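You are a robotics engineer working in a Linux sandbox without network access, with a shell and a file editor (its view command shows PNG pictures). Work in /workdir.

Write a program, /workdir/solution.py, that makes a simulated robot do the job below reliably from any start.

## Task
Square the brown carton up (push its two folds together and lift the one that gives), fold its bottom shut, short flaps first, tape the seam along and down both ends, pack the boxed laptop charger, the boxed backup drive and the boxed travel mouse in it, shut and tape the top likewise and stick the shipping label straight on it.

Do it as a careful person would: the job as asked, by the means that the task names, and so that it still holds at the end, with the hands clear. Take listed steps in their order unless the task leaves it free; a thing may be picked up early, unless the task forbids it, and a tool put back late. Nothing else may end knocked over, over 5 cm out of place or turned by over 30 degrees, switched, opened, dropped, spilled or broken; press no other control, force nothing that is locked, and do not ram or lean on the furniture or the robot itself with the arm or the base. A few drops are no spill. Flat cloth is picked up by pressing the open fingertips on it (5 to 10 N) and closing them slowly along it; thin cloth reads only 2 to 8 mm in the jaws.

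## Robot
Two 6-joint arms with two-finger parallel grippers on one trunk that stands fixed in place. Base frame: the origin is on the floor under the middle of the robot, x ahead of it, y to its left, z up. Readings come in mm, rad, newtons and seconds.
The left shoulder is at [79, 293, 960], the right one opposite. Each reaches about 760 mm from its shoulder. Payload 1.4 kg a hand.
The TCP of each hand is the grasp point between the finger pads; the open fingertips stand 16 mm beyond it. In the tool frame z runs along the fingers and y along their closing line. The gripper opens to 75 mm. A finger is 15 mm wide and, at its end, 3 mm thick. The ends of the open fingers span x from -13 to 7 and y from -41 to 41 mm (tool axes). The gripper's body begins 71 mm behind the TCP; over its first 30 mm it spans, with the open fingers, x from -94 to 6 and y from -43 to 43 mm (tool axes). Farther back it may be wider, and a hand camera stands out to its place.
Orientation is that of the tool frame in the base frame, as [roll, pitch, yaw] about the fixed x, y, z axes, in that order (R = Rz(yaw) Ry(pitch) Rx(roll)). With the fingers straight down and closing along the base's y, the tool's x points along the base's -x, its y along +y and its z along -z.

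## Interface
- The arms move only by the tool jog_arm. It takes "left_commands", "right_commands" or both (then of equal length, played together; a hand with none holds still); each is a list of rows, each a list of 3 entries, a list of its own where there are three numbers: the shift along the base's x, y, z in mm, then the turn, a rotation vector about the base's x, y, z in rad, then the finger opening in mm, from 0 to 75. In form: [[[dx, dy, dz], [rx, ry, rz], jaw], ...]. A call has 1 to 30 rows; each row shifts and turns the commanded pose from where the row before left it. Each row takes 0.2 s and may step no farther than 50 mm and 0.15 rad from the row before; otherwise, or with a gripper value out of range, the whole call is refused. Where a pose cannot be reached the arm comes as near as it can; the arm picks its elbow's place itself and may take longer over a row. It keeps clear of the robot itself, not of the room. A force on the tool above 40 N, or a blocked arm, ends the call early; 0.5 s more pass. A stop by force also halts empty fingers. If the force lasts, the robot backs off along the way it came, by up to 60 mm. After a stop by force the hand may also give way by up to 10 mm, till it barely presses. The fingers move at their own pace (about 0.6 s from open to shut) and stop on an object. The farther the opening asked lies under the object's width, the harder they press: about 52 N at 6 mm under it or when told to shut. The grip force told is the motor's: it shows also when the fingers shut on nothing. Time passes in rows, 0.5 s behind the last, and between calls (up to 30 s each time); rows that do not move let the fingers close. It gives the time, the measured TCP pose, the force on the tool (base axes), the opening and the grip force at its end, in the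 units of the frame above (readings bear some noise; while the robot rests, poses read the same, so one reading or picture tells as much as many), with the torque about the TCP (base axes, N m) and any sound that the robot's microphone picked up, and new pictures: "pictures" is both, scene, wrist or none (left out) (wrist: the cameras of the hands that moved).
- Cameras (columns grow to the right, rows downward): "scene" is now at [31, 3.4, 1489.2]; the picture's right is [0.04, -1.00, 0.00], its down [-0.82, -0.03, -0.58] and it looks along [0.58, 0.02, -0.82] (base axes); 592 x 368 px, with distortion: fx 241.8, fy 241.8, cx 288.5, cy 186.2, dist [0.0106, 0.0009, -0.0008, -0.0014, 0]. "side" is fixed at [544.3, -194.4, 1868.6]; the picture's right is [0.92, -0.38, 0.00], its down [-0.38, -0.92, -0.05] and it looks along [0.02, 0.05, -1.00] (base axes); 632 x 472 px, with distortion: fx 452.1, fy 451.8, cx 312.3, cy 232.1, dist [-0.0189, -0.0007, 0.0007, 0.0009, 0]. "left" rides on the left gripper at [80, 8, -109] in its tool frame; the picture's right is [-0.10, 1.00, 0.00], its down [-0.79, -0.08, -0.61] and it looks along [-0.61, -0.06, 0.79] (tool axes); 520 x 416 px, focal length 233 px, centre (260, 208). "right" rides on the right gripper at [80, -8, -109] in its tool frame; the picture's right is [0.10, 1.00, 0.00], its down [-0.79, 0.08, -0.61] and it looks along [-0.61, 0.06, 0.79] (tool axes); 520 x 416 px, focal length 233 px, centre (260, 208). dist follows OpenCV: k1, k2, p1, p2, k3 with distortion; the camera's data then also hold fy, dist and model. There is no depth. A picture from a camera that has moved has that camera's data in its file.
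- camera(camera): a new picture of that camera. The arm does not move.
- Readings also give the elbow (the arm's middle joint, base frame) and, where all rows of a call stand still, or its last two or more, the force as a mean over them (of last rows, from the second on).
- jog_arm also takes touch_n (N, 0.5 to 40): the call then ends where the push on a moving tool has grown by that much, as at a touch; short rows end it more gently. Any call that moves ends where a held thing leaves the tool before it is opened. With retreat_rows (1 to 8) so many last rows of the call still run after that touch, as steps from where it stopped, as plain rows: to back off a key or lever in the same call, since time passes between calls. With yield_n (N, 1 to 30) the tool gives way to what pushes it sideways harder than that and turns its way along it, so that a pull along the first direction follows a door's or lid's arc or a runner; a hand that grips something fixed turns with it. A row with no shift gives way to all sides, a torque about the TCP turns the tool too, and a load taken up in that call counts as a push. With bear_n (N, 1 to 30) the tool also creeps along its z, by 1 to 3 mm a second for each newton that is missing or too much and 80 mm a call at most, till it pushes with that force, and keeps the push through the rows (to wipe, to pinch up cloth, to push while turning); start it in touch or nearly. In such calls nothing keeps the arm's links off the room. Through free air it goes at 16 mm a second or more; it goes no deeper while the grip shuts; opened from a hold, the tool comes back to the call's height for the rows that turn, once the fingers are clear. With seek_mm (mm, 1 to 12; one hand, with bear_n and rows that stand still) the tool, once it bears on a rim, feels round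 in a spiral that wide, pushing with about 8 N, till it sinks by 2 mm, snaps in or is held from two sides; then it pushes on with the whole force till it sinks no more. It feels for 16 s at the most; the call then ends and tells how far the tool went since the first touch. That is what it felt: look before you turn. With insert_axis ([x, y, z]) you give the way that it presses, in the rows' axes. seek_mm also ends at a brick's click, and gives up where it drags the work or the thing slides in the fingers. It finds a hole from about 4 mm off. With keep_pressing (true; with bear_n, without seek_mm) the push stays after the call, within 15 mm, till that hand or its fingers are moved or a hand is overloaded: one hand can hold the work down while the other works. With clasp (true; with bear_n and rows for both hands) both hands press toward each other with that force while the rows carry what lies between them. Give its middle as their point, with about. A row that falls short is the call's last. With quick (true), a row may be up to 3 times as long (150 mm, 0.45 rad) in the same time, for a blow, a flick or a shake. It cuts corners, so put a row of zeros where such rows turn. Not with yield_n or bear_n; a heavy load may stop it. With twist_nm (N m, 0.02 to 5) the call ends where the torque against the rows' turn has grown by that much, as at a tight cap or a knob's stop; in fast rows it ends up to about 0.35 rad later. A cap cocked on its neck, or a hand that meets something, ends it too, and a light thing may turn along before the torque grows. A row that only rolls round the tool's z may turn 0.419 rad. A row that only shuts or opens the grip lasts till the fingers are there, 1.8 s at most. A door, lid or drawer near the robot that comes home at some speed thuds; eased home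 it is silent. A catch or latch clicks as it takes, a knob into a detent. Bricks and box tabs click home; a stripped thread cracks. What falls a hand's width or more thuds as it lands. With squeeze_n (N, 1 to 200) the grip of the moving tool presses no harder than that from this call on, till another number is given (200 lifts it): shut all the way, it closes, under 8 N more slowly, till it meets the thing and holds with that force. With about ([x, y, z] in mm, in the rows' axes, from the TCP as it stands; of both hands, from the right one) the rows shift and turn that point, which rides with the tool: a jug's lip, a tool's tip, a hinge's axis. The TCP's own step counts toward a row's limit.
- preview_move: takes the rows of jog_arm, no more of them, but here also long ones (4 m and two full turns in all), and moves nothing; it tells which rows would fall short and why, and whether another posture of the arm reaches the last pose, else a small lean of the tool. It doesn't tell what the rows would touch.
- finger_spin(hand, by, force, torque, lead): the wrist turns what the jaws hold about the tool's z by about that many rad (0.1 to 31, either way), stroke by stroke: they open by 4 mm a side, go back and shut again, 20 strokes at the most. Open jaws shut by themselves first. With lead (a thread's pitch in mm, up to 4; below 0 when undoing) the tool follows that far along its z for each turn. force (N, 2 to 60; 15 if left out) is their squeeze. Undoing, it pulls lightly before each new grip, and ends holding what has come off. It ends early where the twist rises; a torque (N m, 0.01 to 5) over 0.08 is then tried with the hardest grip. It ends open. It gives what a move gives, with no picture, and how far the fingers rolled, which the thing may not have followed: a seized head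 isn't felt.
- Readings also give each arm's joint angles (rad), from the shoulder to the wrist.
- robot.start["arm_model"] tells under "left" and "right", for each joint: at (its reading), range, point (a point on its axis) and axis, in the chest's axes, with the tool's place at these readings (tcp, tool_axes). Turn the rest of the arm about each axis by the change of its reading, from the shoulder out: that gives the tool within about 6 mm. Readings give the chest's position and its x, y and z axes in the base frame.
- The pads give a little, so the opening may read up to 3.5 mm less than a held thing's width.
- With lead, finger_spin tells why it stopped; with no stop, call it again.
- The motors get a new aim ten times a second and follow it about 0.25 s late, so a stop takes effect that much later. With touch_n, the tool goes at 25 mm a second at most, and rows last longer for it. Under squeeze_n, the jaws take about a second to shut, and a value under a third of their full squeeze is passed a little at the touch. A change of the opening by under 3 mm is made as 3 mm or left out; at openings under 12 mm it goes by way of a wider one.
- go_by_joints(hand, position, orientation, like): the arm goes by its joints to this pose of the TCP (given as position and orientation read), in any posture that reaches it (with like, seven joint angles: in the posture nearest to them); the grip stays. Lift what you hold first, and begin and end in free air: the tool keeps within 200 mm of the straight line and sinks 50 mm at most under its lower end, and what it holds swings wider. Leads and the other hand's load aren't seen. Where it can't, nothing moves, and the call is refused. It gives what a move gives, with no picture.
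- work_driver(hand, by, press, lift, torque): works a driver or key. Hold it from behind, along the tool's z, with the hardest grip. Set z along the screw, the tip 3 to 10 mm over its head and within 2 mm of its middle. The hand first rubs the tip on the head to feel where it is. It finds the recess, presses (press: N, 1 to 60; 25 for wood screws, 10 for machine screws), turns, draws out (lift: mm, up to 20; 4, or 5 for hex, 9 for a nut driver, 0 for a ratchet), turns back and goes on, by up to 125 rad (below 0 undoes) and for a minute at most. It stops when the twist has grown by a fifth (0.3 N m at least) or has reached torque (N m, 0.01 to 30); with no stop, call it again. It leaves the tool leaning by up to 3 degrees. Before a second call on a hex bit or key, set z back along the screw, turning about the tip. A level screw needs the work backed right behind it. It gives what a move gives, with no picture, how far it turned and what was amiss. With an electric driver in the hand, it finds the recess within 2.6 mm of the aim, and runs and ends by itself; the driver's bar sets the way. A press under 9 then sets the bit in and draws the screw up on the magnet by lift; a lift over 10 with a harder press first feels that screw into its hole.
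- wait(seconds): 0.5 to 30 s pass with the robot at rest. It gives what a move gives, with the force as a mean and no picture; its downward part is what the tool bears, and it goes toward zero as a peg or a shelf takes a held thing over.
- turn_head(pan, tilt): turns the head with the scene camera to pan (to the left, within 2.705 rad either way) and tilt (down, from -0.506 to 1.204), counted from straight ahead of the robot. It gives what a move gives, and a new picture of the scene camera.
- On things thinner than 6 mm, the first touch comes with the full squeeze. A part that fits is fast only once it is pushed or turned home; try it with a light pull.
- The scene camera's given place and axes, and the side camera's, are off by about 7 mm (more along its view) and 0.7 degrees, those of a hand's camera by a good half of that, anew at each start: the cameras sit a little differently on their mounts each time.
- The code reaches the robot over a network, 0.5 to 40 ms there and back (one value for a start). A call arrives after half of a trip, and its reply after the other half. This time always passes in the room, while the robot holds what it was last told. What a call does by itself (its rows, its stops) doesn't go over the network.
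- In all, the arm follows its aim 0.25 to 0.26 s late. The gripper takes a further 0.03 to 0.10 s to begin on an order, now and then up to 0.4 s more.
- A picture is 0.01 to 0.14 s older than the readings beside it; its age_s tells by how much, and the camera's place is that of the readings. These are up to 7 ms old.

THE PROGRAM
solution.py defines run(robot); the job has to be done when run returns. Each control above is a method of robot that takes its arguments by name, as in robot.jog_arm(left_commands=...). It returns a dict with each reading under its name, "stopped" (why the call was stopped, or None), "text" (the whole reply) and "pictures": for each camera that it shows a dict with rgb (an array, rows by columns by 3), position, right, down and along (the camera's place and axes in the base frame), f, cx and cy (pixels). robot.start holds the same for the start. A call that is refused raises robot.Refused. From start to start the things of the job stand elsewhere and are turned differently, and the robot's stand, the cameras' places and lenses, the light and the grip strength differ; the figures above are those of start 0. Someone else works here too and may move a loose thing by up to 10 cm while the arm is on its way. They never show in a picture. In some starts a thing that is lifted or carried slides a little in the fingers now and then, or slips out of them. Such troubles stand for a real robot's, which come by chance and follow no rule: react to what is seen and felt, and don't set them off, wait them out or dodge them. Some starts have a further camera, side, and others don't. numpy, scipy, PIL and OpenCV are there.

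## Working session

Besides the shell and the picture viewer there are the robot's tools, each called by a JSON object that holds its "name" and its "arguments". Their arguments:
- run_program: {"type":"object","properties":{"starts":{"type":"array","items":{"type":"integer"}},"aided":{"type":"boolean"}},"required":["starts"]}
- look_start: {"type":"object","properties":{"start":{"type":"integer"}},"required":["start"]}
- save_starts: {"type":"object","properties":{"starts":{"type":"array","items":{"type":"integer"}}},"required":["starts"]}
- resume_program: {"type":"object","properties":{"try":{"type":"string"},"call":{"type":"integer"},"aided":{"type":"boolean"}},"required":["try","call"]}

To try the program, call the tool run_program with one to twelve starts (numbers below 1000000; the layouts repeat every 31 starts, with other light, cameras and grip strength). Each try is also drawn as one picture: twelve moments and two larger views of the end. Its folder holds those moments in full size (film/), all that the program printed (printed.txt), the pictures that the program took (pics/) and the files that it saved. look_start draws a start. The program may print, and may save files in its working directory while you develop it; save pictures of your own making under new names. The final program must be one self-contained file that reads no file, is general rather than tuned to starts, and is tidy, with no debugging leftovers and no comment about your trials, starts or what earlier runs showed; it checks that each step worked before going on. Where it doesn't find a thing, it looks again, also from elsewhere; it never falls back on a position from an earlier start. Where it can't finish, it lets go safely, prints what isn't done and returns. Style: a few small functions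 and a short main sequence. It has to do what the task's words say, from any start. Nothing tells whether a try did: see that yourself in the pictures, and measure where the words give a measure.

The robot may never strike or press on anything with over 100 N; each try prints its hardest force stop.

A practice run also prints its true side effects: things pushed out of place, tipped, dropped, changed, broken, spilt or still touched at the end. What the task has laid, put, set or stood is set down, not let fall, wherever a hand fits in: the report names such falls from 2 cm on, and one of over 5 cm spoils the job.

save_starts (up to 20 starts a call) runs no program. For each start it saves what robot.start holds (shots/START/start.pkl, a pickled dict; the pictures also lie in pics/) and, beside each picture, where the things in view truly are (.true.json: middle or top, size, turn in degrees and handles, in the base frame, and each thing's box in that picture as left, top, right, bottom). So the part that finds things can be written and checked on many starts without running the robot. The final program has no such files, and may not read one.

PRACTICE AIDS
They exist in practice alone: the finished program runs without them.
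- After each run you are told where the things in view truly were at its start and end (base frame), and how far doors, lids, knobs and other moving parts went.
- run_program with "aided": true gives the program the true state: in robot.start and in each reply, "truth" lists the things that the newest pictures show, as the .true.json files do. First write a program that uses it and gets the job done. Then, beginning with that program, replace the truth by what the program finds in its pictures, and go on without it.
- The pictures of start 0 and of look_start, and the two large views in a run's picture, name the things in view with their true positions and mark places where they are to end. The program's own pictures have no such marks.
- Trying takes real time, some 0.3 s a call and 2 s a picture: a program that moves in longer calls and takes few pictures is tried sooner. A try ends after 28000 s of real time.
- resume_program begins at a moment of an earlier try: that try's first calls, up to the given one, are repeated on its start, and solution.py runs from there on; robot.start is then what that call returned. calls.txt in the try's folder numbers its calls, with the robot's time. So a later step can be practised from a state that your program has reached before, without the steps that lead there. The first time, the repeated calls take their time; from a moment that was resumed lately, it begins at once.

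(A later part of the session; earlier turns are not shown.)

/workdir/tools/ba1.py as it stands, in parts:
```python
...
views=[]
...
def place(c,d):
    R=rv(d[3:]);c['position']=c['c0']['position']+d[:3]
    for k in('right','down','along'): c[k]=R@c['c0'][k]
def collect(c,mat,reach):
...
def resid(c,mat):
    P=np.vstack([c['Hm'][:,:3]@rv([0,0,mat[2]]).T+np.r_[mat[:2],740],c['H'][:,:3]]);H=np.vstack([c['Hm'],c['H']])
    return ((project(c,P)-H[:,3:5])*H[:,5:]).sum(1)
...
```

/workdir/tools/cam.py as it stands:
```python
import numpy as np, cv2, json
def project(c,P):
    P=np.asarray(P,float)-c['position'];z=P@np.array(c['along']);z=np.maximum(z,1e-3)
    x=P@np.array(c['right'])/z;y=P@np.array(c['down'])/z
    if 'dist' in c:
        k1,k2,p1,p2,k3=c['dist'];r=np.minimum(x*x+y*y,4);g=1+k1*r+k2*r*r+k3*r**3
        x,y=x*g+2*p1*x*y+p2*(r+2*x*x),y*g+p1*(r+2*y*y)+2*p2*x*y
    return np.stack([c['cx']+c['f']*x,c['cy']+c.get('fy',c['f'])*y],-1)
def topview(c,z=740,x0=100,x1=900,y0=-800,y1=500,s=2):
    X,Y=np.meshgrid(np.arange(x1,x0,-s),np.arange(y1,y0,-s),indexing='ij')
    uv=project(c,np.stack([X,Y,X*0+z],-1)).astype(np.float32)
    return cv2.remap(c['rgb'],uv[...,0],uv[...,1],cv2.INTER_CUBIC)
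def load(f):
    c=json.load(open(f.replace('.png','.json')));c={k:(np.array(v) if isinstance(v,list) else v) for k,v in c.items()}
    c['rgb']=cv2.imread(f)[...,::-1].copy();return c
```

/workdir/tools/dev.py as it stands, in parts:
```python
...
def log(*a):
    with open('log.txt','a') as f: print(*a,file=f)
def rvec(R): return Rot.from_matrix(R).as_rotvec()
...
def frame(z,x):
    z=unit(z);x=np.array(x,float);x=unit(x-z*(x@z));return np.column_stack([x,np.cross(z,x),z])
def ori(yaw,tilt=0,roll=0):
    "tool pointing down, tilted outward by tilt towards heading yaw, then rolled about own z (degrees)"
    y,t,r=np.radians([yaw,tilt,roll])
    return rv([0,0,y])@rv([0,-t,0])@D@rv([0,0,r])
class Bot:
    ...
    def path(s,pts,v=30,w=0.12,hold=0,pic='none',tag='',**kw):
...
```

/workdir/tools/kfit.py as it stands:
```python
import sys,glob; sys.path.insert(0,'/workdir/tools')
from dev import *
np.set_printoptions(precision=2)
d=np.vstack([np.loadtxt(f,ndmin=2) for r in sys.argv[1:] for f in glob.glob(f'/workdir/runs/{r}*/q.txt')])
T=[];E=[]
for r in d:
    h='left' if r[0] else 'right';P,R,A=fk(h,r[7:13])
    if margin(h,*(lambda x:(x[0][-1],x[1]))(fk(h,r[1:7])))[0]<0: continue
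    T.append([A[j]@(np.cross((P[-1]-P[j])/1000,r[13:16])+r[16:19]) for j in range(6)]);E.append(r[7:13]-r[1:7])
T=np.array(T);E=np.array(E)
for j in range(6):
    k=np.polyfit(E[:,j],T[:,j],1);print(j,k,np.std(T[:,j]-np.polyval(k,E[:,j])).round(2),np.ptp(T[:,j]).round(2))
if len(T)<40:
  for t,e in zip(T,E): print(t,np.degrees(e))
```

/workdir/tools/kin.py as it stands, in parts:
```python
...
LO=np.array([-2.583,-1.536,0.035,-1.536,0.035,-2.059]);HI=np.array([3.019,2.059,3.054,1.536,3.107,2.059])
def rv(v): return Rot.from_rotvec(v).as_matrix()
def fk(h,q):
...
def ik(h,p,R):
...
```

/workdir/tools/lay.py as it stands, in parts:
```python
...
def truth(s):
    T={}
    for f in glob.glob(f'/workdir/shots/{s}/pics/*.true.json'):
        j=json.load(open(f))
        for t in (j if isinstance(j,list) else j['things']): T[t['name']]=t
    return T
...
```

View /workdir/v/g.png

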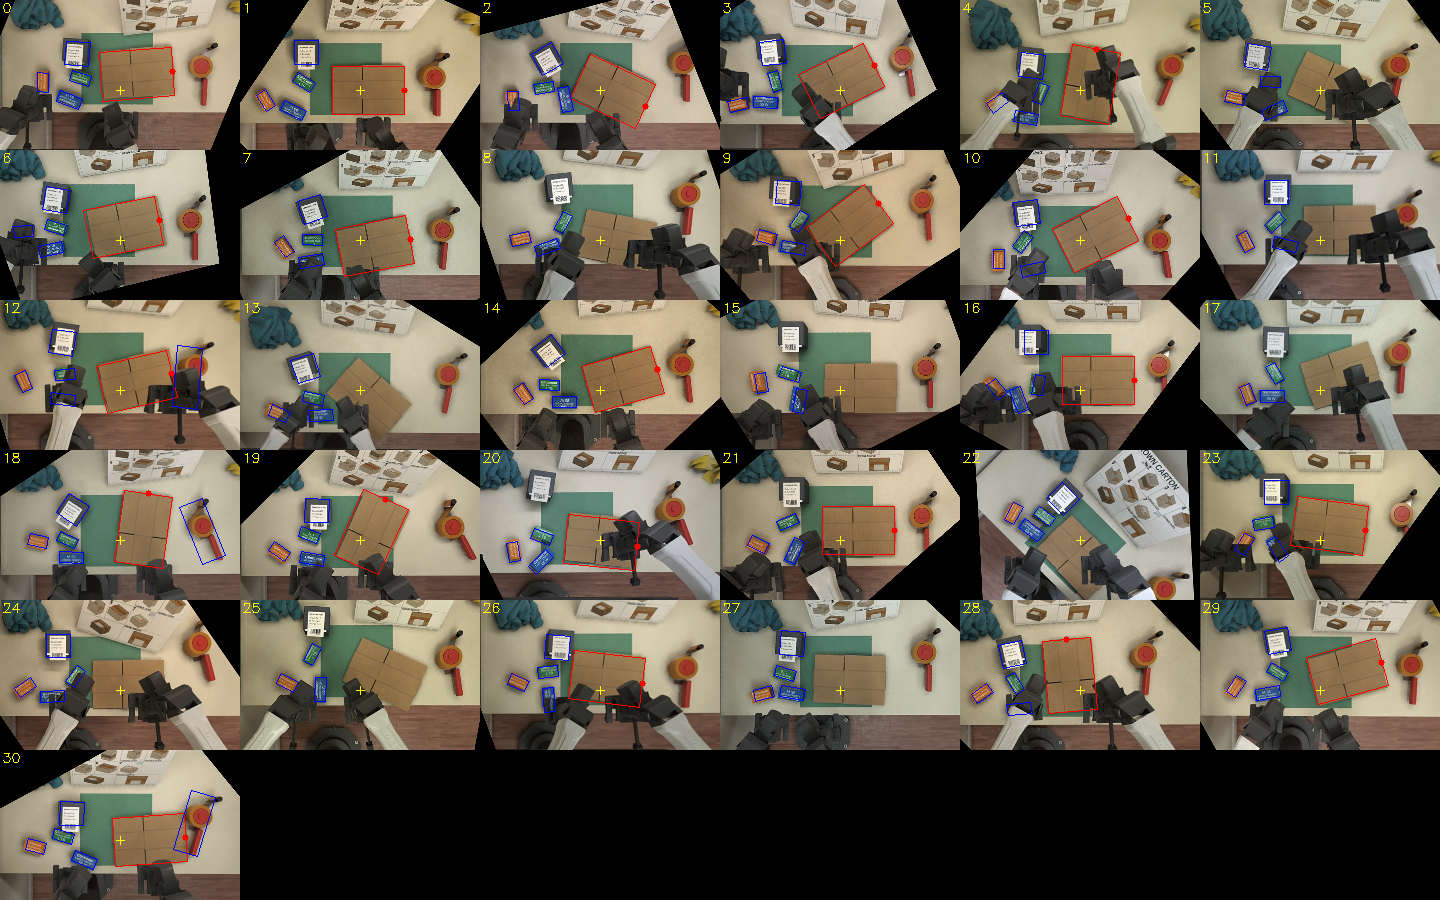

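```bash
cd /workdir && cat > tools/mv.py <<'E'
import sys,pickle,glob,os
sys.path.insert(0,'/workdir/tools')
from dev import *
from collections import namedtuple
KP=np.array([80,80,80,10,10,10.])*1000
X,Y=np.eye(3)[:2]
rad=np.radians
def yawR(a): return rv([0,0,rad(a)])
class W:
    "waypoint: p,R of TCP; f = force the hand exerts at tool point at"
    def __init__(s,p,R,jaw=None,f=(0,0,0),at=(0,0,16)): s.p=np.array(p,float);s.R=R;s.jaw=jaw;s.f=np.array(f,float);s.at=np.array(at,float)
def T(p,R,jaw=None,f=(0,0,0),at=(0,0,16)): return W(np.array(p,float)-R@at,R,jaw,f,at)
class Mv:
    def __init__(s,robot):
        s.robot=robot;s.r=robot.start;s.H=('left','right');s.mem={};s.off={h:np.zeros(6) for h in s.H};s.load={h:(0,np.zeros(3)) for h in s.H}
        s.cmd={h:s.read(h) for h in s.H};s.aim={h:W(*s.read(h),75) for h in s.H};s.truth={};s.jaw={h:75. for h in s.H}
        if s.r['time']>0:
            for f in sorted(glob.glob('/workdir/runs/*/st_%.1f.pkl'%s.r['time']))[::-1]:
                d=pickle.load(open(f,'rb'))
                if all(np.abs(np.array(d['r'][h+'_position'])-s.r[h+'_position']).max()<.3 for h in s.H): d.pop('r');s.__dict__.update(d);break
            else: print('NO STATE')
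        s.note(s.r)
    def save(s):
        d={k:v for k,v in s.__dict__.items() if k not in('robot','r')};d['r']={h+'_position':s.r[h+'_position'] for h in s.H}
        pickle.dump(d,open('st_%.1f.pkl'%s.r['time'],'wb'))
    def read(s,h): return np.array(s.r[h+'_position']),Rot.from_euler('xyz',s.r[h+'_orientation']).as_matrix()
    def q(s,h): return np.delete(s.r[h+'_joint angles'],2)
    def pose(s,h): P,R,_=fk(h,s.q(h)+s.off[h]);return P[-1],R
    def note(s,r):
        for t in r.get('truth',[]) or []: s.truth[t['name']]=t
    def command(s,h,w):
        q,m=ik(h,w.p,w.R);P,R,A=fk(h,q)
        tq=np.cross(w.p+w.R@w.at-P[:6],w.f)+np.cross(w.p+w.R@s.load[h][1]-P[:6],Z*s.load[h][0])
        q=q-s.off[h]+(A*tq).sum(1)/KP
        if m<0 or (q<LO).any() or (q>HI).any(): s.bad=(h,w.p.round(),q.round(2).tolist(),round(m))
        P,R,_=fk(h,np.clip(q,LO,HI));return P[-1],R
    def go(s,left=None,right=None,v=30,w=.11,hold=0,pic='none',tag='',**kw):
        ws={h:(x if isinstance(x,list) else [x]) for h,x in(('left',left),('right',right)) if x is not None};rows={h:[] for h in ws};s.bad=None
        for pt in zip(*ws.values()):
            d={h:(b.p-s.aim[h].p,rvec(b.R@s.aim[h].R.T),b) for h,b in zip(ws,pt)}
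            n=int(max(max(np.linalg.norm(a)/v,np.linalg.norm(b)/w,np.linalg.norm(c.f-s.aim[h].f)/4) for h,(a,b,c) in d.items())-1e-6)+1
            for h,(dp,dr,b) in d.items():
                a=s.aim[h]
                if b.jaw is not None: s.jaw[h]=float(b.jaw)
                for t in np.arange(1,n+1)/n:
                    p,R=s.command(h,W(a.p+t*dp,rv(t*dr)@a.R,None,a.f+t*(b.f-a.f),b.at));e=p-s.cmd[h][0];r=rvec(R@s.cmd[h][1].T)
                    k=min(1,49/(np.linalg.norm(e)+1e-9),.148/(np.linalg.norm(r)+1e-9))
                    rows[h].append([(k*e).tolist(),(k*r).tolist(),s.jaw[h]]);s.cmd[h]=(s.cmd[h][0]+k*e,rv(k*r)@s.cmd[h][1])
                s.aim[h]=b
        for h in ws: rows[h]+=[[[0,0,0],[0,0,0],s.jaw[h]]]*hold
        N=len(rows[h])
        if s.bad: log('  !! unreachable',*s.bad)
        for i in range(0,N,30):
            r=s.r=s.robot.jog_arm(**{h+'_commands':rows[h][i:i+30] for h in ws},pictures=pic if i+30>=N else 'none',**kw);s.note(r)
            short='out of reach' in r['text']
            if r['stopped'] or short: break
        extra=[l[:150] for l in r['text'].split('\n') if not l.startswith(('time','left_','right_','chest','head')) and 'joints allow' not in l]
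        for h in ws:
            p,R=s.pose(h);a=s.aim[h];F=np.array(r.get(h+'_mean force',r[h+'_contact_force']))
            log(tag,'%.1f'%r['time'],h[0],(p+R@a.at).round().astype(int),'e',(p+R@a.at-a.p-a.R@a.at).round().astype(int),np.degrees(rvec(R@a.R.T)).round().astype(int),'F',F.round().astype(int),'g%.0f'%r[h+'_finger_gap'],r['stopped'] or '',extra or '')
            if r['stopped'] or short: s.cmd[h]=s.read(h);s.aim[h]=W(p,R)
            else:
                with open('q.txt','a') as f: print(int(h=='left'),*ik(h,*s.cmd[h])[0],*s.q(h),*F,*r[h+'_ft_torque'],hold,file=f)
        s.save();return r
    def one(s,h,x,**kw): return s.go(**{h:x},**kw)
    def by(s,h,d,jaw=None,f=(0,0,0),**kw): a=s.aim[h];return s.one(h,W(a.p+d,a.R,jaw,f,a.at),**kw)
    def up(s,h,d,jaw=None,f=(0,0,0)): a=s.aim[h];return W(a.p+d,a.R,jaw,f,a.at)
    def cam(s,*cs):
        for c in cs: r=s.robot.camera(camera=c);s.note(r)
        s.save();return r['pictures'][c]
    def show(s,tag='',c='side'):
        for n in [n for n in s.truth if 'brown' in n]: s.truth[n]['old']=1
        s.cam(c);t=s.truth['brown carton']
        log('   >',tag,t['centre'],'yaw',t['yaw'],'tilt',t.get('tilt'),'old'*('old' in t),' '.join('%s=%s'%(''.join(w[0] for w in n.split()[2:]),t['now']) for n,t in sorted(s.truth.items()) if 'now' in t and 'old' not in t and 'back wall' not in n),[n for n in s.truth if 'tape' in n and n!='red tape gun'] or '')
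def aimed(h,z,line=None,cam=None):
    "tool along z; fingers closing along line (camera towards cam if given, else the side that keeps the last joint nearest its middle)"
    if line is None: return frame(z,cam)
    Rs=[frame(z,k*np.cross(line,z)) for k in(1,-1)]
    return max(Rs,key=lambda R:R[:,0]@cam)
def dirn(heading,elev): return yawR(heading)@np.array([np.cos(rad(elev)),0,-np.sin(rad(elev))])
ROLLER=np.array([103,-60,0.]);GRIP=np.array([-106,-26.5,0])
E
cat > solution.py <<'E'
import sys; sys.path.insert(0,'/workdir/tools')
from mv import *
def gunpose(b):
    g=b.truth['red tape gun'];G=yawR(g['yaw']);return np.array(g['centre'])+G@[38.5,9.5,0],G
def park(b):
    b.go(W([330,150,950],D),W([330,-480,920],ori(0,10)),hold=1,pic='both')
    O,G=gunpose(b);H=O+G@GRIP;R=G@ori(0,10)
    b.go(right=W(H-R@[0,0,70],R,55));b.go(right=W(H,R),v=15,hold=1);b.by('right',0,0,hold=3)
    b.load['right']=(4.5,R.T@G@[90,20,0])
    G2=yawR(35);H2=np.array([350,-640,769.]);R2=G2@ori(0,10)
    b.go(right=[W(H+35*Z,R),W(H2+35*Z,R2)],v=20);b.go(right=W(H2,R2),v=10);b.load['right']=(0,np.zeros(3));b.by('right',0,hold=2);b.by('right',0,55,hold=3)
    b.by('right',70*Z,pic='wrist');log(b.truth['red tape gun'])
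def square(b):
    t=b.truth['brown carton'];u=yawR(t['yaw'])[:,0];C=np.array(t['centre'])*[1,1,0]+740*Z;a=np.cross(Z,u)
    A=C-107*u;P=C+107*u+2*Z
    RL=frame(dirn(t['yaw'],57),-a)
    def V(th,f,out=0):
        th=rad(th);d=u*np.cos(th)+Z*np.sin(th);n=u*np.sin(th)-Z*np.cos(th)
        el=max(50,np.degrees(np.arccos(22*np.sin(th)/34))*(th>np.pi/2));R=frame(dirn(t['yaw']+180,el),-a)
        at=np.array([-3,17*np.sign(-R[2,1]),16]);k=min(22,2+np.degrees(th)/2)
        return T(P+(153-k)*d+2*n+out*u,R,34,f,at)
    s=V(1.5,0*Z,15)
    b.go(T(A-10*u+60*Z,RL,0),W(s.p+60*Z,s.R,34))
    b.go(T(A-6*u,RL,0,-6*Z),W(s.p,s.R,None,-1*Z,s.at),v=12,hold=1);b.show()
    b.go(T(A-2*u,RL,0,-8*Z+5*u),V(1.5,-5*u-Z),v=5,hold=1);b.show()
    for th in(10,20,30,45,60,75,90):
        f=-8*u if th<30 else -5*u-(8*Z if th==90 else 0)
        b.go(right=V(th,f),v=10);b.show(th)
    b.go(left=T(A-110*u+90*Z,RL));b.show()
    b.go(left=W([330,150,950],D))
    for th in(105,120,130,140):
        b.go(right=V(th,-12*Z-2*u),v=10);b.show(th)
    b.go(right=[V(th,-6*Z) for th in(125,110,95)],v=15);b.show()
    b.go(right=b.up('right',60*u+40*Z),v=15);b.show()
    b.go(right=W([330,-400,950],D),hold=2);b.show()
def run(robot):
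    b=Mv(robot);park(b);square(b)
E
```

```text
(no output)
```

{"name": "run_program", "arguments": {"starts": [1], "aided": true}}

```text
start 1: the program ran to its end; ended at 45 s after 45 calls; force stops 2, the hardest at 43 N; side effects: none; picture: runs/014_start1/film.png
truly, at the start (base frame, mm): brown carton middle [450.0, -115.0, 742.0], turned -90.0 degrees; boxed laptop charger middle [350.0, 186.0, 757.0], turned 62.0 degrees; brown carton inside top [410.0, -115.0, 818.0], turned -90.0 degrees; boxed backup drive middle [489.0, 132.0, 752.0], turned -122.0 degrees; boxed travel mouse middle [402.0, 323.0, 758.0], turned 32.0 degrees; shipping label middle [614.0, 120.0, 815.0], turned -90.0 degrees; brown carton left bottom flap middle [370.0, -85.0, 748.0], turned to 0.0 degrees (shut 90.0, open 0.0); brown carton front bottom flap middle [366.0, -115.0, 742.0], turned to 0.0 degrees (shut 90.0, open 0.0); brown carton left wall middle [450.0, -85.0, 748.0], turned to 2.0 degrees (shut 90.0, open 0.0); brown carton back bottom flap middle [366.0, -265.0, 751.0], turned to 0.0 degrees (shut 90.0, open 0.0); brown carton back wall middle [450.0, -265.0, 751.0], turned to 178.0 degrees (shut 90.0, open 0.0); brown carton left top flap middle [530.0, -85.0, 748.0], turned to 0.0 degrees (shut 90.0, open 0.0); brown carton front top flap middle [534.0, -115.0, 742.0], turned to 0.0 degrees (shut 90.0, open 0.0); brown carton back top flap middle [534.0, -265.0, 751.0], turned to 0.0 degrees (shut 90.0, open 0.0); label feeder middle [640.0, 120.0, 777.0], turned -90.0 degrees
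truly, at the end (base frame, mm): brown carton middle [435.0, -232.0, 742.0], turned -91.0 degrees; boxed laptop charger middle [350.0, 186.0, 757.0], turned 62.0 degrees; boxed backup drive middle [489.0, 132.0, 752.0], turned -122.0 degrees; boxed travel mouse middle [402.0, 323.0, 758.0], turned 32.0 degrees; shipping label middle [614.0, 120.0, 815.0], turned -90.0 degrees; brown carton right bottom flap middle [354.0, -340.0, 818.0], turned to -0.0 degrees (shut 90.0, open 0.0); brown carton right wall middle [434.0, -341.0, 819.0], turned to 88.7 degrees (shut 90.0, open 0.0); brown carton back bottom flap middle [352.0, -234.0, 895.0], turned to 0.0 degrees (shut 90.0, open 0.0); brown carton back wall middle [435.0, -235.0, 895.0], turned to 91.3 degrees (shut 90.0, open 0.0); brown carton right top flap middle [514.0, -342.0, 818.0], turned to -0.0 degrees (shut 90.0, open 0.0); red tape gun middle [398.0, -596.0, 769.0], turned 34.0 degrees; brown carton back top flap middle [519.0, -236.0, 895.0], turned to 0.0 degrees (shut 90.0, open 0.0); brown carton front bottom flap middle [352.0, -231.0, 742.0], turned to 0.1 degrees (shut 90.0, open 0.0); brown carton left bottom flap middle [357.0, -126.0, 819.0], turned to 0.0 degrees (shut 90.0, open 0.0); brown carton left wall middle [437.0, -127.0, 819.0], turned to 88.7 degrees (shut 90.0, open 0.0); brown carton front top flap middle [519.0, -233.0, 742.0], turned to 0.0 degrees (shut 90.0, open 0.0)
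truly, parts that move: brown carton left bottom flap turns from 90 (shut) to 0 (open) degrees: 0 at the start, 0 to 0 on the way, 0 at the end; brown carton front bottom flap turns from 90 (shut) to 0 (open) degrees: 0 at the start, 0 to 0.1 on the way, 0.1 at the end; brown carton left wall turns from 90 (shut) to 0 (open) degrees: 2 at the start, 2 to 135 on the way, 88.7 at the end; brown carton back bottom flap turns from 90 (shut) to 0 (open) degrees: 0 at the start, 0 to 0 on the way, 0 at the end; brown carton back wall turns from 90 (shut) to 0 (open) degrees: 178 at the start, 45 to 178 on the way, 91.3 at the end; brown carton left top flap turns from 90 (shut) to 0 (open) degrees: 0 at the start, 0 to 3.6 on the way, 1.2 at the end; brown carton front top flap turns from 90 (shut) to 0 (open) degrees: 0 at the start, 0 to 0 on the way, 0 at the end; brown carton back top flap turns from 90 (shut) to 0 (open) degrees: 0 at the start, 0 to 0 on the way, 0 at the end
```

```bash
cd /workdir && cat > tools/lg <<'E'
#!/bin/bash
cut -c1-${2:-200} $(ls -d /workdir/runs/* | tail -1)/log.txt | tail -${1:-60} | sed -E 's/ +/ /g; s/\[ /[/g; s/\.0([],  ])/\1/g'
E
chmod +x tools/lg; tools/lg
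```

```text
 3.4 l [329 150 936] e [-1 0 2] [0 0 1] F [-1 0 1] g75 
 3.4 r [331 -481 905] e [-2 -1 1] [0 1 0] F [0 0 0] g75 
 4.7 r [396 -516 823] e [-6 1 0] [0 1 1] F [-1 1 -1] g55 
 6.4 r [412 -517 756] e [-2 0 3] [0 0 1] F [0 0 1] g55 
 8.2 r [412 -517 755] e [-3 0 2] [0 0 0] F [-1 1 3] g22 
 10.5 r [356 -644 802] e [3 -5 14] [-2 -1 -1] F [-2 1 -4] g22 
 11.8 r [354 -643 768] e [2 -4 15] [-1 0 0] F [-1 0 -3] g22 
 13 r [353 -639 759] e [1 0 6] [0 0 0] F [1 -1 7] g22 
 14.5 r [352 -638 756] e [0 1 3] [0 0 0] F [0 0 2] g55 
 15.6 r [353 -640 821] e [1 -1 -3] [0 -1 0] F [0 0 0] g55 
{'name': 'red tape gun', 'centre': [398, -596, 769], 'size': [307, 125, 58], 'yaw': 34, 'tilt': 0, 'foot_top_z': [740, 798], 'handles': [[331, -662, 769]]}
 18.2 l [447 7 799] e [-3 5 -1] [1 0 0] F [-3 0 0] g0 
 18.2 r [446 -380 813] e [-1 -6 -2] [-1 -1 1] F [-2 2 0] g34 
 20.1 l [437 11 736] e [-13 13 -4] [1 4 0] F [0 13 30] g0 
 20.1 r [447 -390 744] e [-3 -2 0] [0 0 1] F [0 0 3] g34 
 > [450, -115, 742] yaw -90 tilt 0 bbf=0 btf=0 fbf=0 ftf=0 lbf=0 ltf=0 lw=2 rbf=-0 
 21.5 l [438 6 739] e [-12 12 -1] [1 3 0] F [1 2 5] g0 stopped in row 4 (left hand): the force on the tool passed its limit at 42 N (the readings are from after the stop); the commanded pose is no
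 21.5 r [447 -363 745] e [-3 9 2] [2 1 0] F [-2 0 0] g34 stopped in row 4 (left hand): the force on the tool passed its limit at 42 N (the readings are from after the stop); the commanded pose i
 > [450, -108, 742] yaw -90 tilt 0 bbf=0 btf=0 fbf=0 ftf=0 lbf=0 ltf=0 lw=2 rbf=-0 
 22.6 r [446 -350 761] e [-4 16 -4] [2 1 2] F [2 -9 -1] g34 ['stops so far: 1, the hardest at 42 N']
 > 10 [450, -104, 743] yaw -89 tilt 0 bbf=0 btf=0 fbf=0 ftf=0 lbf=0 ltf=0 lw=4.4 rbf=-0 
 23.8 r [450 -345 781] e [0 11 -7] [0 0 2] F [2 -11 0] g35 ['stops so far: 1, the hardest at 42 N']
 > 20 [451, -103, 742] yaw -89 tilt 0 bbf=0 btf=0 fbf=0 ftf=0 lbf=0 ltf=0 lw=13.6 rbf=-0 
 25.1 r [451 -339 803] e [1 2 -6] [-1 -1 2] F [3 -9 2] g34 ['stops so far: 1, the hardest at 42 N']
 > 30 [451, -104, 742] yaw -88 tilt 0 bbf=0 btf=0 fbf=0 ftf=0 lbf=0 ltf=0 lw=22.2 rbf=-0 
 26.4 r [450 -323 828] e [0 -7 -5] [-3 -1 3] F [2 -16 8] g34 ['stops so far: 1, the hardest at 42 N']
 > 45 [451, -103, 742] yaw -88 tilt 0 bbf=0 btf=0 fbf=0 ftf=0 lbf=0 ltf=0 lw=34.1 rbf=-0 rtf=-0 
 27.8 r [449 -300 853] e [-1 -10 -1] [-4 -1 3] F [2 -18 16] g34 ['stops so far: 1, the hardest at 42 N']
 > 60 [451, -103, 742] yaw -88 tilt 0 bbf=0 btf=0 fbf=0 ftf=0 lbf=0 ltf=0 lw=47.5 rbf=-0 rtf=-0 
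 29.2 r [446 -232 888] e [-4 26 20] [7 1 -1] F [2 -3 11] g33 ['stops so far: 1, the hardest at 42 N']
 > 75 [451, -104, 743] yaw -89 tilt 1 bbf=0 btf=0 fbf=0.1 ftf=0 lbf=0 ltf=0 lw=81.3 rbf=-0 rtf=-0 
 30.6 r [444 -187 887] e [-6 37 14] [11 3 -1] F [4 -2 20] g32 ['stops so far: 1, the hardest at 42 N']
 > 90 [450, -104, 744] yaw -89 tilt 1 bbf=0 btf=0 fbf=0.1 lbf=0 ltf=3.6 lw=99.5 rbf=-0 rtf=-0 rw=99.5 
 32.4 l [449 106 820] e [-1 4 -10] [2 1 0] F [2 -1 -1] g0 ['stops so far: 1, the hardest at 42 N']
 > [450, -105, 742] yaw -89 tilt 0 bbf=0 btf=0 lbf=0 ltf=1.3 lw=99 rbf=-0 rtf=-0 rw=99 
 34.1 l [330 147 925] e [0 -3 -9] [-1 0 -1] F [1 0 1] g0 ['stops so far: 1, the hardest at 42 N']
 35.6 r [444 -155 875] e [-6 35 6] [12 3 0] F [3 8 20] g32 ['stops so far: 1, the hardest at 42 N']
 > 105 [450, -105, 742] yaw -89 tilt 0 bbf=0 btf=0 fbf=0.1 ftf=-0 lbf=0 lw=112.9 rbf=-0 rtf=-0 rw=112.9 
 37 r [430 -153 845] e [-20 5 -11] [2 6 0] F [0 -8 27] g33 ['stops so far: 1, the hardest at 42 N']
 > 120 [441, -155, 742] yaw -90 tilt 0 bbf=0 btf=0 fbf=0.1 ftf=0 lbf=0 lw=135 rbf=-0 rtf=-0 rw=135 
 38.1 r [425 -133 840] e [-25 6 -4] [3 7 0] F [-2 -11 34] g33 ['stops so far: 1, the hardest at 42 N']
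 > 130 [438, -134, 742] yaw -92 tilt 0 bbf=0 btf=0 fbf=0.1 ftf=0 lbf=0 lw=135 rbf=-0 rtf=-0 rw=135 
 39.1 r [427 -123 848] e [-23 -1 20] [10 7 -1] F [0 1 7] g34 stopped in row 3 (right hand): the force on the tool passed its limit at 43 N (the readings are from after the stop); the commanded po
 > 140 [438, -123, 742] yaw -92 tilt 0 bbf=0 btf=0 fbf=0.1 ftf=0 lbf=0 lw=135 rbf=-0 rtf=-0 rw=135 
 41.4 r [447 -222 850] e [-3 -9 -23] [-4 1 0] F [-1 1 4] g34 ['stops so far: 2, the hardest at 43 N']
 > [435, -223, 742] yaw -91 tilt 0 bbf=0 btf=0 fbf=0.1 ftf=0 ltf=1.2 lw=135 rbf=-0 rtf=-0 rw=135 
 43 r [449 -281 901] e [-1 -9 -12] [-3 0 0] F [-1 0 -1] g34 ['stops so far: 2, the hardest at 43 N']
 > [435, -232, 742] yaw -91 tilt 0 bbf=0 btf=0 fbf=0.1 ftf=0 lbf=0 ltf=1.2 lw=93.1 rbf=-0 rtf=-0 
 45.4 r [325 -406 926] e [-5 -6 -8] [-2 1 0] F [1 -1 0] g34 ['stops so far: 2, the hardest at 43 N']
 > [435, -232, 742] yaw -91 tilt 0 bbf=0 btf=0 fbf=0.1 ftf=0 lbf=0 lw=88.7 rbf=-0 rtf=-0 
```

```bash
cd /workdir && python3 tools/kfit.py 014 | cut -c1-110; sed -i 's/and .joints allow. not in l\]/and "joints allow" not in l and "stops so far" not in l]/; s/l\[:150\]/l[:110]/; s/r\[.stopped.\] or ..,extra/(r["stopped"] or "")[:75],extra/' tools/mv.py
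```

```text
0 [312.5    0.17] 0.71 9.3
1 [281.62  -0.56] 2.7 14.58
2 [80.22 -1.53] 1.64 7.43
3 [14.1   0.08] 0.32 3.0
4 [12.02 -0.09] 0.23 5.36
5 [9.79 0.06] 0.1 1.24
[ 0.09 -0.29 -0.07  0.2  -0.09  0.  ] [-0.15 -0.28 -0.15  0.51 -0.39  0.48]
[ 0.08  0.02  0.05  0.09 -0.01  0.03] [ 0.01  0.2  -0.51  0.79  0.53  0.3 ]
[ 0.23  0.44  0.64  0.35 -0.09  0.03] [-0.1  -0.36  0.51  0.74  0.29 -0.67]
[-0.28 -0.21 -0.08  0.04  0.13 -0.  ] [-0.04 -0.39 -0.04  0.83  0.17 -0.6 ]
[ 0.23 -1.18 -0.43  0.13  0.1  -0.1 ] [-0.16 -0.45  0.31  0.48 -0.12 -0.54]
[-0.31  2.07  1.64  0.48  0.44  0.08] [ 0.09 -0.36  0.56 -0.53  2.53  1.48]
[-0.17  1.54  0.99  0.17  0.42  0.03] [-0.03 -0.23 -0.07  1.08  2.3  -0.01]
[-0.03 -2.87 -1.64  0.14 -0.03  0.01] [-0.09 -0.83  0.15  0.21 -0.27  0.2 ]
[-0.13 -0.69 -0.38  0.    0.03  0.07] [-0.03 -0.55  0.32  0.1  -0.15  0.08]
[-0.12  0.1  -0.06 -0.13  0.   -0.01] [-0.09 -0.25  1.04 -1.49 -0.15  0.08]
[ 0.75  0.11  0.61  0.49 -0.23 -0.01] [-0.02 -0.36  0.29  1.19  1.16 -0.61]
[0.45 0.19 0.57 0.5  0.   0.02] [-0.18 -0.34  0.22 -0.33  1.27 -1.58]
[ -5.09 -12.31  -4.9    0.76  -1.42   0.11] [-1.03 -1.55 -0.59  2.79 -4.56 -0.1 ]
[ 0.1  -1.13 -0.47  0.24 -0.17  0.04] [-0.18 -0.25 -0.24  1.3   0.27 -0.46]
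[-3.44 -0.55 -1.37 -1.1   1.23 -0.33] [-0.67  0.54 -0.34 -2.99  5.31 -2.35]
[-4.22 -0.98 -1.72 -1.21  1.5  -0.48] [-0.74  0.51 -0.43 -3.98  6.53 -2.78]
[-3.32 -1.4  -1.82 -0.97  1.05 -0.33] [-0.63  0.55 -0.75 -2.18  5.07 -2.58]
[-6.12 -3.66 -3.05 -0.65  1.8  -0.47] [-0.94 -0.17 -0.45 -2.04  7.28 -2.9 ]
[-6.84 -6.25 -4.31 -0.14  1.72 -0.5 ] [-1.15 -0.81 -0.41 -1.09  8.28 -2.92]
[-1.32 -4.07 -2.53  0.35 -0.83  0.24] [-0.32 -0.62 -0.43  1.41 -2.39  0.22]
[-1.02 -7.48 -4.79  0.36 -2.44  0.55] [  0.05  -0.8   -0.91   2.66 -10.78   2.38]
[ 0.03  0.08 -0.42 -0.42  0.06  0.05] [ 0.08  0.83  0.33 -0.39  1.55  0.35]
[-0.22 -0.24 -0.48 -0.3   0.07  0.02] [ 0.25  0.29  1.69 -2.24 -0.68 -0.84]
[ 2.46 -7.62 -4.85  0.16 -3.55  0.75] [  0.32  -0.97  -0.93   1.35 -16.86   3.02]
[-3.09 -9.86 -5.06  1.24 -1.41  0.23] [-0.56 -1.03 -0.97  4.52 -7.54  0.72]
[ -3.67 -12.51  -5.79   1.79  -1.54   0.2 ] [-0.84 -1.74 -1.14  5.59 -8.49  0.9 ]
[ 0.4  -1.26 -0.35  0.49 -0.48  0.2 ] [ 0.05 -0.34  1.08 -0.8   0.13  1.  ]
[ 0.09  0.23  0.35  0.17  0.06 -0.01] [ 0.01 -0.69  2.48 -2.91  3.23  0.08]
[-0.03 -0.08 -0.36 -0.25  0.05 -0.04] [-0.15 -0.48  2.52 -2.07  1.79 -0.55]
```

```bash
cd /workdir/tools && sed -i 's/^KP=.*/KP=np.array([330,400,280,14,12,10.])*1000/' mv.py && cat > ba2.py <<'E'
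import re
src=open('/workdir/tools/ba1.py').read().split('def jointmodel')[0];exec(src)
def grav(h,q):
    P,R,A=fk(h,q);M=[(1,(P[1]+P[2])/2,1.5),(2,(P[2]+P[3])/2,1.0),(3,(P[3]+P[4])/2,.45),(4,P[5],.4),(5,P[-1]+R@[-35,0,-90],.7)]
    return np.array([sum(A[j]@np.cross(c-P[j],[0,0,-9.81e-3*m]) for k,c,m in M if k>=j) for j in range(6)])
prev={}
for c in views[1:]:
    c['g']=grav(c['h'],c['q']);c['dir']=np.sign(c['q']-prev.get(c['h'],c['q']));prev[c['h']]=c['q']
def jointmodel(c,x,y,d=0):
    P0,R0,A0=fk(c['h'],c['q']);P,R,_=fk(c['h'],c['q']+x[:6]+y[:6]*c['g']+y[6:12]*c['dir']+y[12:18]*np.tanh(c['g']/.1)+d);dR=R@R0.T
    pos=P[-1]+dR@(c['c0']['position']-P0[-1])+R@x[6:9]
    return np.r_[pos-c['c0']['position'],rvec(rv(R@x[9:12])@dR)]
use=[float(a) for a in sys.argv[2:5]]
x0=np.r_[mat0,np.zeros(6+24+18)];x=x0.copy();sig=np.r_[50,50,.2,[7]*3,[.012]*3,([.04]*6+[4]*3+[.007]*3)*2,np.array([.005]*3+[.03]*3)*use[0]+1e-9,[.01*use[1]+1e-9]*6,[.01*use[2]+1e-9]*6]
def setall(x):
    for c in views: place(c,x[3:9] if c['h']=='scene' else jointmodel(c,x[9:21] if c['h']=='left' else x[21:33],x[33:]))
def f(y): setall(y);return np.concatenate([resid(c,y[:3]) for c in views])
for reach in(25,15,8,5,4,4):
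    setall(x)
    for c in views: collect(c,x[:3],reach)
    for it in range(3):
        r=f(x);J=np.array([(f(x+1e-3*sig*e)-r)/1e-3 for e in np.eye(len(x))]).T;w=1/(1+(r/(reach/4))**2)/20
        x=x+sig*np.linalg.solve(J.T@(J*w[:,None])+np.eye(len(x)),-J.T@(w*r)-(x-x0)/sig)
print('med',np.median(abs(f(x))),'mat',x[:3],'scene',x[3:6],np.degrees(x[6:9]))
for k in(9,21): print('off',np.degrees(x[k:k+6]),'mount',x[k+6:k+9],np.degrees(x[k+9:k+12]))
print('flex',np.degrees(x[33:39]),'dir',np.degrees(x[39:45]),'sign',np.degrees(x[45:51]))
setall(x);print([round(float(np.median(abs(resid(c,x[:3])))),1) for c in views])
if len(sys.argv)>5:
    ims=[]
    for i in map(int,sys.argv[5:]):
        c=views[i];im=c['rgb'][...,::-1].copy();H=np.vstack([c['Hm'],c['H']]);r=resid(c,x[:3])
        for h,e in zip(H,r): cv2.line(im,tuple(h[3:5].round().astype(int).tolist()),tuple((h[3:5]+8*e*h[5:]).round().astype(int).tolist()),(0,0,255))
        ims.append(im[:260])
    cv2.imwrite('/workdir/v/g.png',np.vstack([np.hstack(ims[i:i+2]) for i in range(0,len(ims),2)]))
E
for s in 1 3 6; do python3 ba2.py ../runs/009_start$s 0 0 0 | tail -5 & python3 ba2.py ../runs/009_start$s 1 1 1 > /tmp/o; wait; tail -5 /tmp/o; echo; done
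```

```text
med 0.7317607469998961 mat [501.08 -79.7   -0.  ] scene [ 1.44  1.06 -1.3 ] [ 0.37 -0.03 -0.23]
off [ 1.36 -1.29  1.54 -2.73  1.68  3.54] mount [ 7.68  0.72 -7.81] [ 0.01  0.04 -0.12]
off [-0.32  0.13  0.42 -2.2  -1.36 -0.16] mount [ 0.44 -1.28 -8.52] [-0.13 -0.31  0.03]
flex [ 0.  0. -0. -0.  0.  0.] dir [ 0.  0. -0.  0. -0. -0.] sign [ 0. -0.  0. -0.  0.  0.]
[0.1, 0.8, 1.1, 1.4, 0.2, 1.0, 0.5, 0.6, 0.9, 1.0, 0.7, 0.9, 0.5, 0.5, 0.6, 1.2, 0.7, 1.0, 0.5, 1.3, 1.7, 0.5, 1.1, 1.3, 0.7, 1.0, 1.4, 0.5, 0.6]
med 0.4752533580677939 mat [500.48 -80.    -0.  ] scene [ 1.49  1.01 -1.28] [ 0.37 -0.01 -0.23]
off [ 1.13 -3.44  2.59 -2.94  1.43  3.31] mount [ 4.95 -0.86 -5.88] [-0.21  0.41 -0.07]
off [-0.14 -2.74  2.1  -2.37 -1.25  0.16] mount [-2.74 -1.09 -3.16] [ 0.03 -0.03  0.04]
flex [ 0.    0.15 -0.    0.04  0.78 -0.03] dir [ 0.03 -0.03 -0.17 -0.24 -0.06 -0.14] sign [ 0.   -0.39  0.29 -0.31  0.18 -0.04]
[0.1, 0.9, 0.6, 0.8, 0.4, 0.4, 0.7, 0.6, 0.5, 0.3, 0.5, 0.7, 0.5, 0.4, 0.2, 0.3, 0.6, 0.5, 0.4, 1.0, 0.6, 0.4, 0.4, 1.0, 0.5, 0.5, 0.6, 0.8, 0.2]

med 0.6031513574943443 mat [499.64 -27.92  -0.  ] scene [-7.11  1.76  6.32] [ 0.2   0.23 -0.1 ]
off [-0.93  1.48 -0.79  1.96  0.41 -2.16] mount [-6.45  1.79 -0.17] [-0.32  0.14  0.02]
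off [-0.94  0.63  0.11 -0.97 -1.98 -1.91] mount [ 3.95  0.41 -1.42] [-0.32 -0.69 -0.07]
flex [ 0.  0.  0.  0. -0.  0.] dir [-0.  0.  0. -0.  0. -0.] sign [ 0.  0. -0.  0. -0.  0.]
[0.4, 1.4, 0.4, 0.5, 0.4, 0.7, 0.4, 1.3, 0.4, 0.8, 1.8, 0.6, 0.3, 0.4, 0.4, 1.3, 0.4, 0.5, 0.3, 0.4, 0.5, 0.5, 0.8, 1.5, 1.1, 0.9, 1.5, 0.7, 0.7]
med 0.5952649718498347 mat [499.86 -29.03  -0.  ] scene [-7.15  1.63  6.52] [ 0.18  0.23 -0.09]
off [-1.06  1.39 -1.42  1.67  0.3  -2.  ] mount [-6.21  0.12 -2.05] [-0.46  0.15  0.05]
off [-1.09 -0.08  0.12 -1.45 -2.12 -2.11] mount [ 2.43  0.68 -1.41] [-0.27 -0.55 -0.08]
flex [ 0.    0.03  0.13 -0.19 -0.4   0.12] dir [-0.03  0.   -0.07 -0.14 -0.11 -0.2 ] sign [ 0.    0.08 -0.08  0.15 -0.15  0.13]
[0.4, 1.2, 0.3, 0.4, 0.6, 1.0, 0.6, 1.0, 0.6, 1.4, 1.9, 0.5, 0.6, 0.6, 0.2, 0.7, 0.4, 0.5, 0.3, 0.5, 0.4, 0.3, 1.2, 1.2, 0.7, 0.7, 1.0, 0.7, 0.6]

med 0.5075494185298215 mat [549.4  -30.48  -0.  ] scene [ 2.39  1.21 -0.27] [ 0.39 -0.34 -0.14]
off [-0.09  1.1  -0.91  2.32  2.04  0.94] mount [-2.48 -3.92  0.28] [0.04 0.2  0.06]
off [-0.2   0.05  0.22 -0.93 -0.67 -0.26] mount [ 4.2   1.65 -3.68] [ 0.18 -0.51 -0.05]
flex [ 0.  0.  0.  0. -0.  0.] dir [-0. -0.  0. -0. -0. -0.] sign [ 0.  0. -0.  0. -0.  0.]
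[0.2, 1.6, 0.5, 0.3, 0.3, 0.5, 0.3, 1.2, 0.3, 0.5, 1.1, 0.6, 0.6, 0.6, 0.4, 0.6, 0.4, 0.6, 0.4, 0.6, 0.4, 0.4, 0.4, 0.9, 0.5, 0.7, 1.5, 0.9, 0.5]
med 0.4793312643483627 mat [549.37 -30.41  -0.  ] scene [ 2.43  1.2  -0.25] [ 0.4  -0.34 -0.14]
off [-0.18  0.77 -1.1   2.05  1.95  0.93] mount [-2.66 -4.49 -0.81] [-0.04  0.25  0.07]
off [-0.12 -0.75  0.53 -1.35 -0.65 -0.16] mount [ 2.5   1.97 -3.23] [ 0.26 -0.35 -0.05]
flex [ 0.    0.04  0.08 -0.08 -0.39 -0.11] dir [-0.12 -0.02  0.04  0.03 -0.12 -0.18] sign [ 0.    0.   -0.04  0.05  0.04 -0.12]
[0.2, 1.5, 0.6, 0.3, 0.3, 0.6, 0.5, 1.1, 0.5, 0.5, 1.0, 0.6, 0.7, 0.4, 0.4, 0.6, 0.3, 0.6, 0.4, 0.4, 0.3, 0.2, 0.5, 1.2, 0.4, 0.4, 0.5, 0.4, 0.5]
```

```bash
cd /workdir/tools && python3 ba2.py ../runs/009_start6 0 0 0 1 7 10 26 >/dev/null; python3 -c "
import pickle
d=pickle.load(open('../runs/009_start6/data.pkl','rb'))
for i in (1,2,3,7,10,26): h,r=d[i];print(r[h+'_joint angles'],{k:v for k,v in r['pictures'][h].items() if k in('f','cx','cy','age_s','dist')})
"
```

```text
[0.682, 0.497, 0.0, 1.325, 1.014, 1.459, -1.705] {'f': 233.3, 'cx': 260.0, 'cy': 208.0, 'age_s': 0.033}
[0.304, 0.267, 0.0, 1.929, 0.435, 1.342, -1.707] {'f': 233.3, 'cx': 260.0, 'cy': 208.0, 'age_s': 0.034}
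[0.611, 0.497, 0.0, 1.393, 1.091, 1.438, -1.658] {'f': 233.3, 'cx': 260.0, 'cy': 208.0, 'age_s': 0.023}
[0.627, 0.499, 0.0, 1.417, 1.038, 1.639, 0.532] {'f': 233.3, 'cx': 260.0, 'cy': 208.0, 'age_s': 0.029}
[0.482, 0.731, 0.0, 0.894, 1.299, 1.655, -0.738] {'f': 233.3, 'cx': 260.0, 'cy': 208.0, 'age_s': 0.043}
[0.663, 0.379, 0.0, 1.656, 0.815, 1.517, -1.436] {'f': 233.3, 'cx': 260.0, 'cy': 208.0, 'age_s': 0.036}
```

View /workdir/v/g.png

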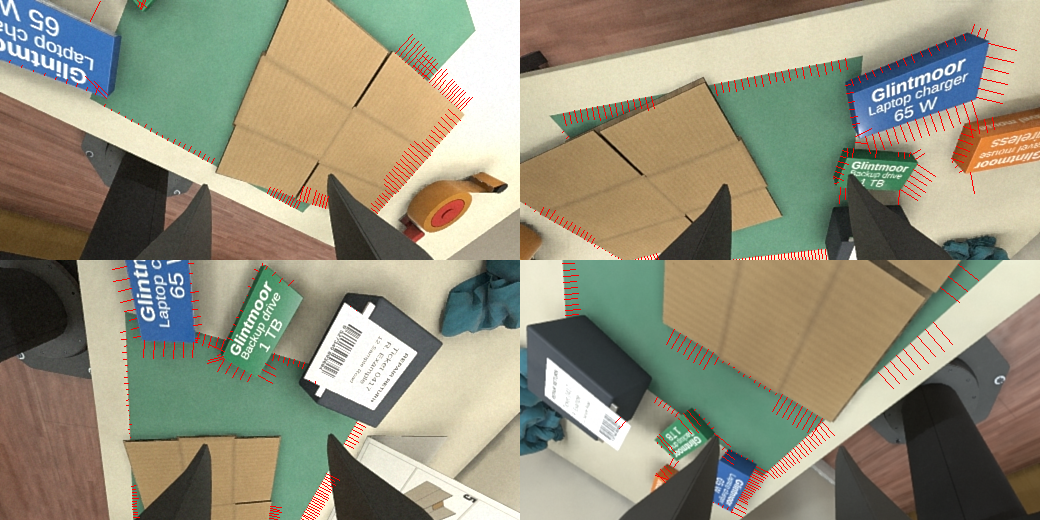

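```bash
cd /workdir && cp solution.py tools/exp_sq.py && cat > solution.py <<'E'
import sys; sys.path.insert(0,'/workdir/tools')
from mv import *
def run(robot):
    b=Mv(robot);out=[]
    b.go(W([300,250,1000],D),W([330,-400,950],D))
    def J(q): P,R,_=fk('right',q);return W(P[-1],R)
    for p,R in(([420,-150,920],ori(20,0,0)),([420,-200,900],ori(20,45,60))):
        q=ik('right',p,R)[0];b.go(right=J(q))
        for j in range(6):
            for s in(1,-1):
                b.go(right=[J(q+s*.12*np.eye(6)[j]),J(q)],w=.06,v=20,hold=2,pic='wrist');out.append((j,s,b.r))
    pickle.dump(out,open('data.pkl','wb'))
E
cat > tools/bl.py <<'E'
from edge import *
d=pickle.load(open(sys.argv[1]+'/data.pkl','rb'))
for k in range(0,len(d),2):
    j=d[k][0];c0,c1=[x[2]['pictures']['right'] for x in d[k:k+2]];q0,q1=[np.delete(x[2]['right_joint angles'],2) for x in d[k:k+2]]
    g0,g1=[cv2.cvtColor(c['rgb'],cv2.COLOR_RGB2GRAY) for c in(c0,c1)];m=np.zeros_like(g0);m[15:170,15:-15]=1
    p=cv2.goodFeaturesToTrack(g0,200,.02,8,mask=m);p1,ok,_=cv2.calcOpticalFlowPyrLK(g0,g1,p,None);p=p[ok[:,0]>0,0];p1=p1[ok[:,0]>0,0]
    M=lambda c:np.column_stack([c['right'],c['down'],c['along']])
    r=np.c_[(p-[260,208])/c0['f'],np.ones(len(p))]@M(c0).T;P=c0['position']+r*((745-c0['position'][2])/r[:,2])[:,None]
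    Pj,_,A=fk('right',q1)
    def f(x):
        w=A.T@x;c=dict(c1);c['position']=c1['position']+sum(np.cross(A[i]*x[i],c1['position']-Pj[i]) for i in range(6))
        for n in('right','down','along'): c[n]=rv(w)@c1[n]
        return np.r_[(project(c,P)-p1).ravel(),x/.003]
    s=least_squares(f,np.zeros(6),loss='soft_l1',f_scale=.5,x_scale=.01)
    print(j,'read',np.degrees(q1-q0),'true-read',np.degrees(s.x),'%.2f %.2f'%(np.median(abs(f(np.zeros(6)))),np.median(abs(s.fun))))
E
```

```text
(no output)
```

{"name": "run_program", "arguments": {"starts": [1]}}

```text
start 1: the program ran to its end; ended at 54 s after 27 calls; force stops 0; side effects: none; picture: runs/015_start1/film.png
truly, at the start (base frame, mm): brown carton middle [450.0, -115.0, 742.0], turned -90.0 degrees; boxed laptop charger middle [350.0, 186.0, 757.0], turned 62.0 degrees; brown carton inside top [410.0, -115.0, 818.0], turned -90.0 degrees; boxed backup drive middle [489.0, 132.0, 752.0], turned -122.0 degrees; boxed travel mouse middle [402.0, 323.0, 758.0], turned 32.0 degrees; shipping label middle [614.0, 120.0, 815.0], turned -90.0 degrees; brown carton left bottom flap middle [370.0, -85.0, 748.0], turned to 0.0 degrees (shut 90.0, open 0.0); brown carton front bottom flap middle [366.0, -115.0, 742.0], turned to 0.0 degrees (shut 90.0, open 0.0); brown carton left wall middle [450.0, -85.0, 748.0], turned to 2.0 degrees (shut 90.0, open 0.0); brown carton back bottom flap middle [366.0, -265.0, 751.0], turned to 0.0 degrees (shut 90.0, open 0.0); brown carton back wall middle [450.0, -265.0, 751.0], turned to 178.0 degrees (shut 90.0, open 0.0); brown carton left top flap middle [530.0, -85.0, 748.0], turned to 0.0 degrees (shut 90.0, open 0.0); brown carton front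 top flap middle [534.0, -115.0, 742.0], turned to 0.0 degrees (shut 90.0, open 0.0); brown carton back top flap middle [534.0, -265.0, 751.0], turned to 0.0 degrees (shut 90.0, open 0.0); label feeder middle [640.0, 120.0, 777.0], turned -90.0 degrees
truly, at the end (base frame, mm): brown carton middle [450.0, -115.0, 742.0], turned -90.0 degrees; boxed laptop charger middle [350.0, 186.0, 757.0], turned 62.0 degrees; brown carton inside top [410.0, -115.0, 818.0], turned -90.0 degrees; boxed backup drive middle [489.0, 132.0, 752.0], turned -122.0 degrees; boxed travel mouse middle [402.0, 323.0, 758.0], turned 32.0 degrees; shipping label middle [614.0, 120.0, 815.0], turned -90.0 degrees; brown carton back wall middle [450.0, -265.0, 751.0], turned to 178.0 degrees (shut 90.0, open 0.0); brown carton back bottom flap middle [366.0, -265.0, 751.0], turned to 0.0 degrees (shut 90.0, open 0.0); brown carton front bottom flap middle [366.0, -115.0, 742.0], turned to 0.0 degrees (shut 90.0, open 0.0); brown carton left wall middle [450.0, -85.0, 748.0], turned to 2.0 degrees (shut 90.0, open 0.0); brown carton left bottom flap middle [370.0, -85.0, 748.0], turned to 0.0 degrees (shut 90.0, open 0.0); brown carton back top flap middle [534.0, -265.0, 751.0], turned to 0.0 degrees (shut 90.0, open 0.0); brown carton front top flap middle [534.0, -115.0, 742.0], turned to 0.0 degrees (shut 90.0, open 0.0); brown carton left top flap middle [530.0, -85.0, 748.0], turned to 0.0 degrees (shut 90.0, open 0.0); red tape gun middle [479.0, -500.0, 769.0], turned 0.0 degrees; label feeder middle [640.0, 120.0, 777.0], turned -90.0 degrees
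truly, parts that move: brown carton left bottom flap turns from 90 (shut) to 0 (open) degrees: 0 at the start, 0 to 0 on the way, 0 at the end; brown carton front bottom flap turns from 90 (shut) to 0 (open) degrees: 0 at the start, 0 to 0 on the way, 0 at the end; brown carton left wall turns from 90 (shut) to 0 (open) degrees: 2 at the start, 2 to 2 on the way, 2 at the end; brown carton back bottom flap turns from 90 (shut) to 0 (open) degrees: 0 at the start, 0 to 0 on the way, 0 at the end; brown carton back wall turns from 90 (shut) to 0 (open) degrees: 178 at the start, 178 to 178 on the way, 178 at the end; brown carton left top flap turns from 90 (shut) to 0 (open) degrees: 0 at the start, 0 to 0 on the way, 0 at the end; brown carton front top flap turns from 90 (shut) to 0 (open) degrees: 0 at the start, 0 to 0 on the way, 0 at the end; brown carton back top flap turns from 90 (shut) to 0 (open) degrees: 0 at the start, 0 to 0 on the way, 0 at the end
```

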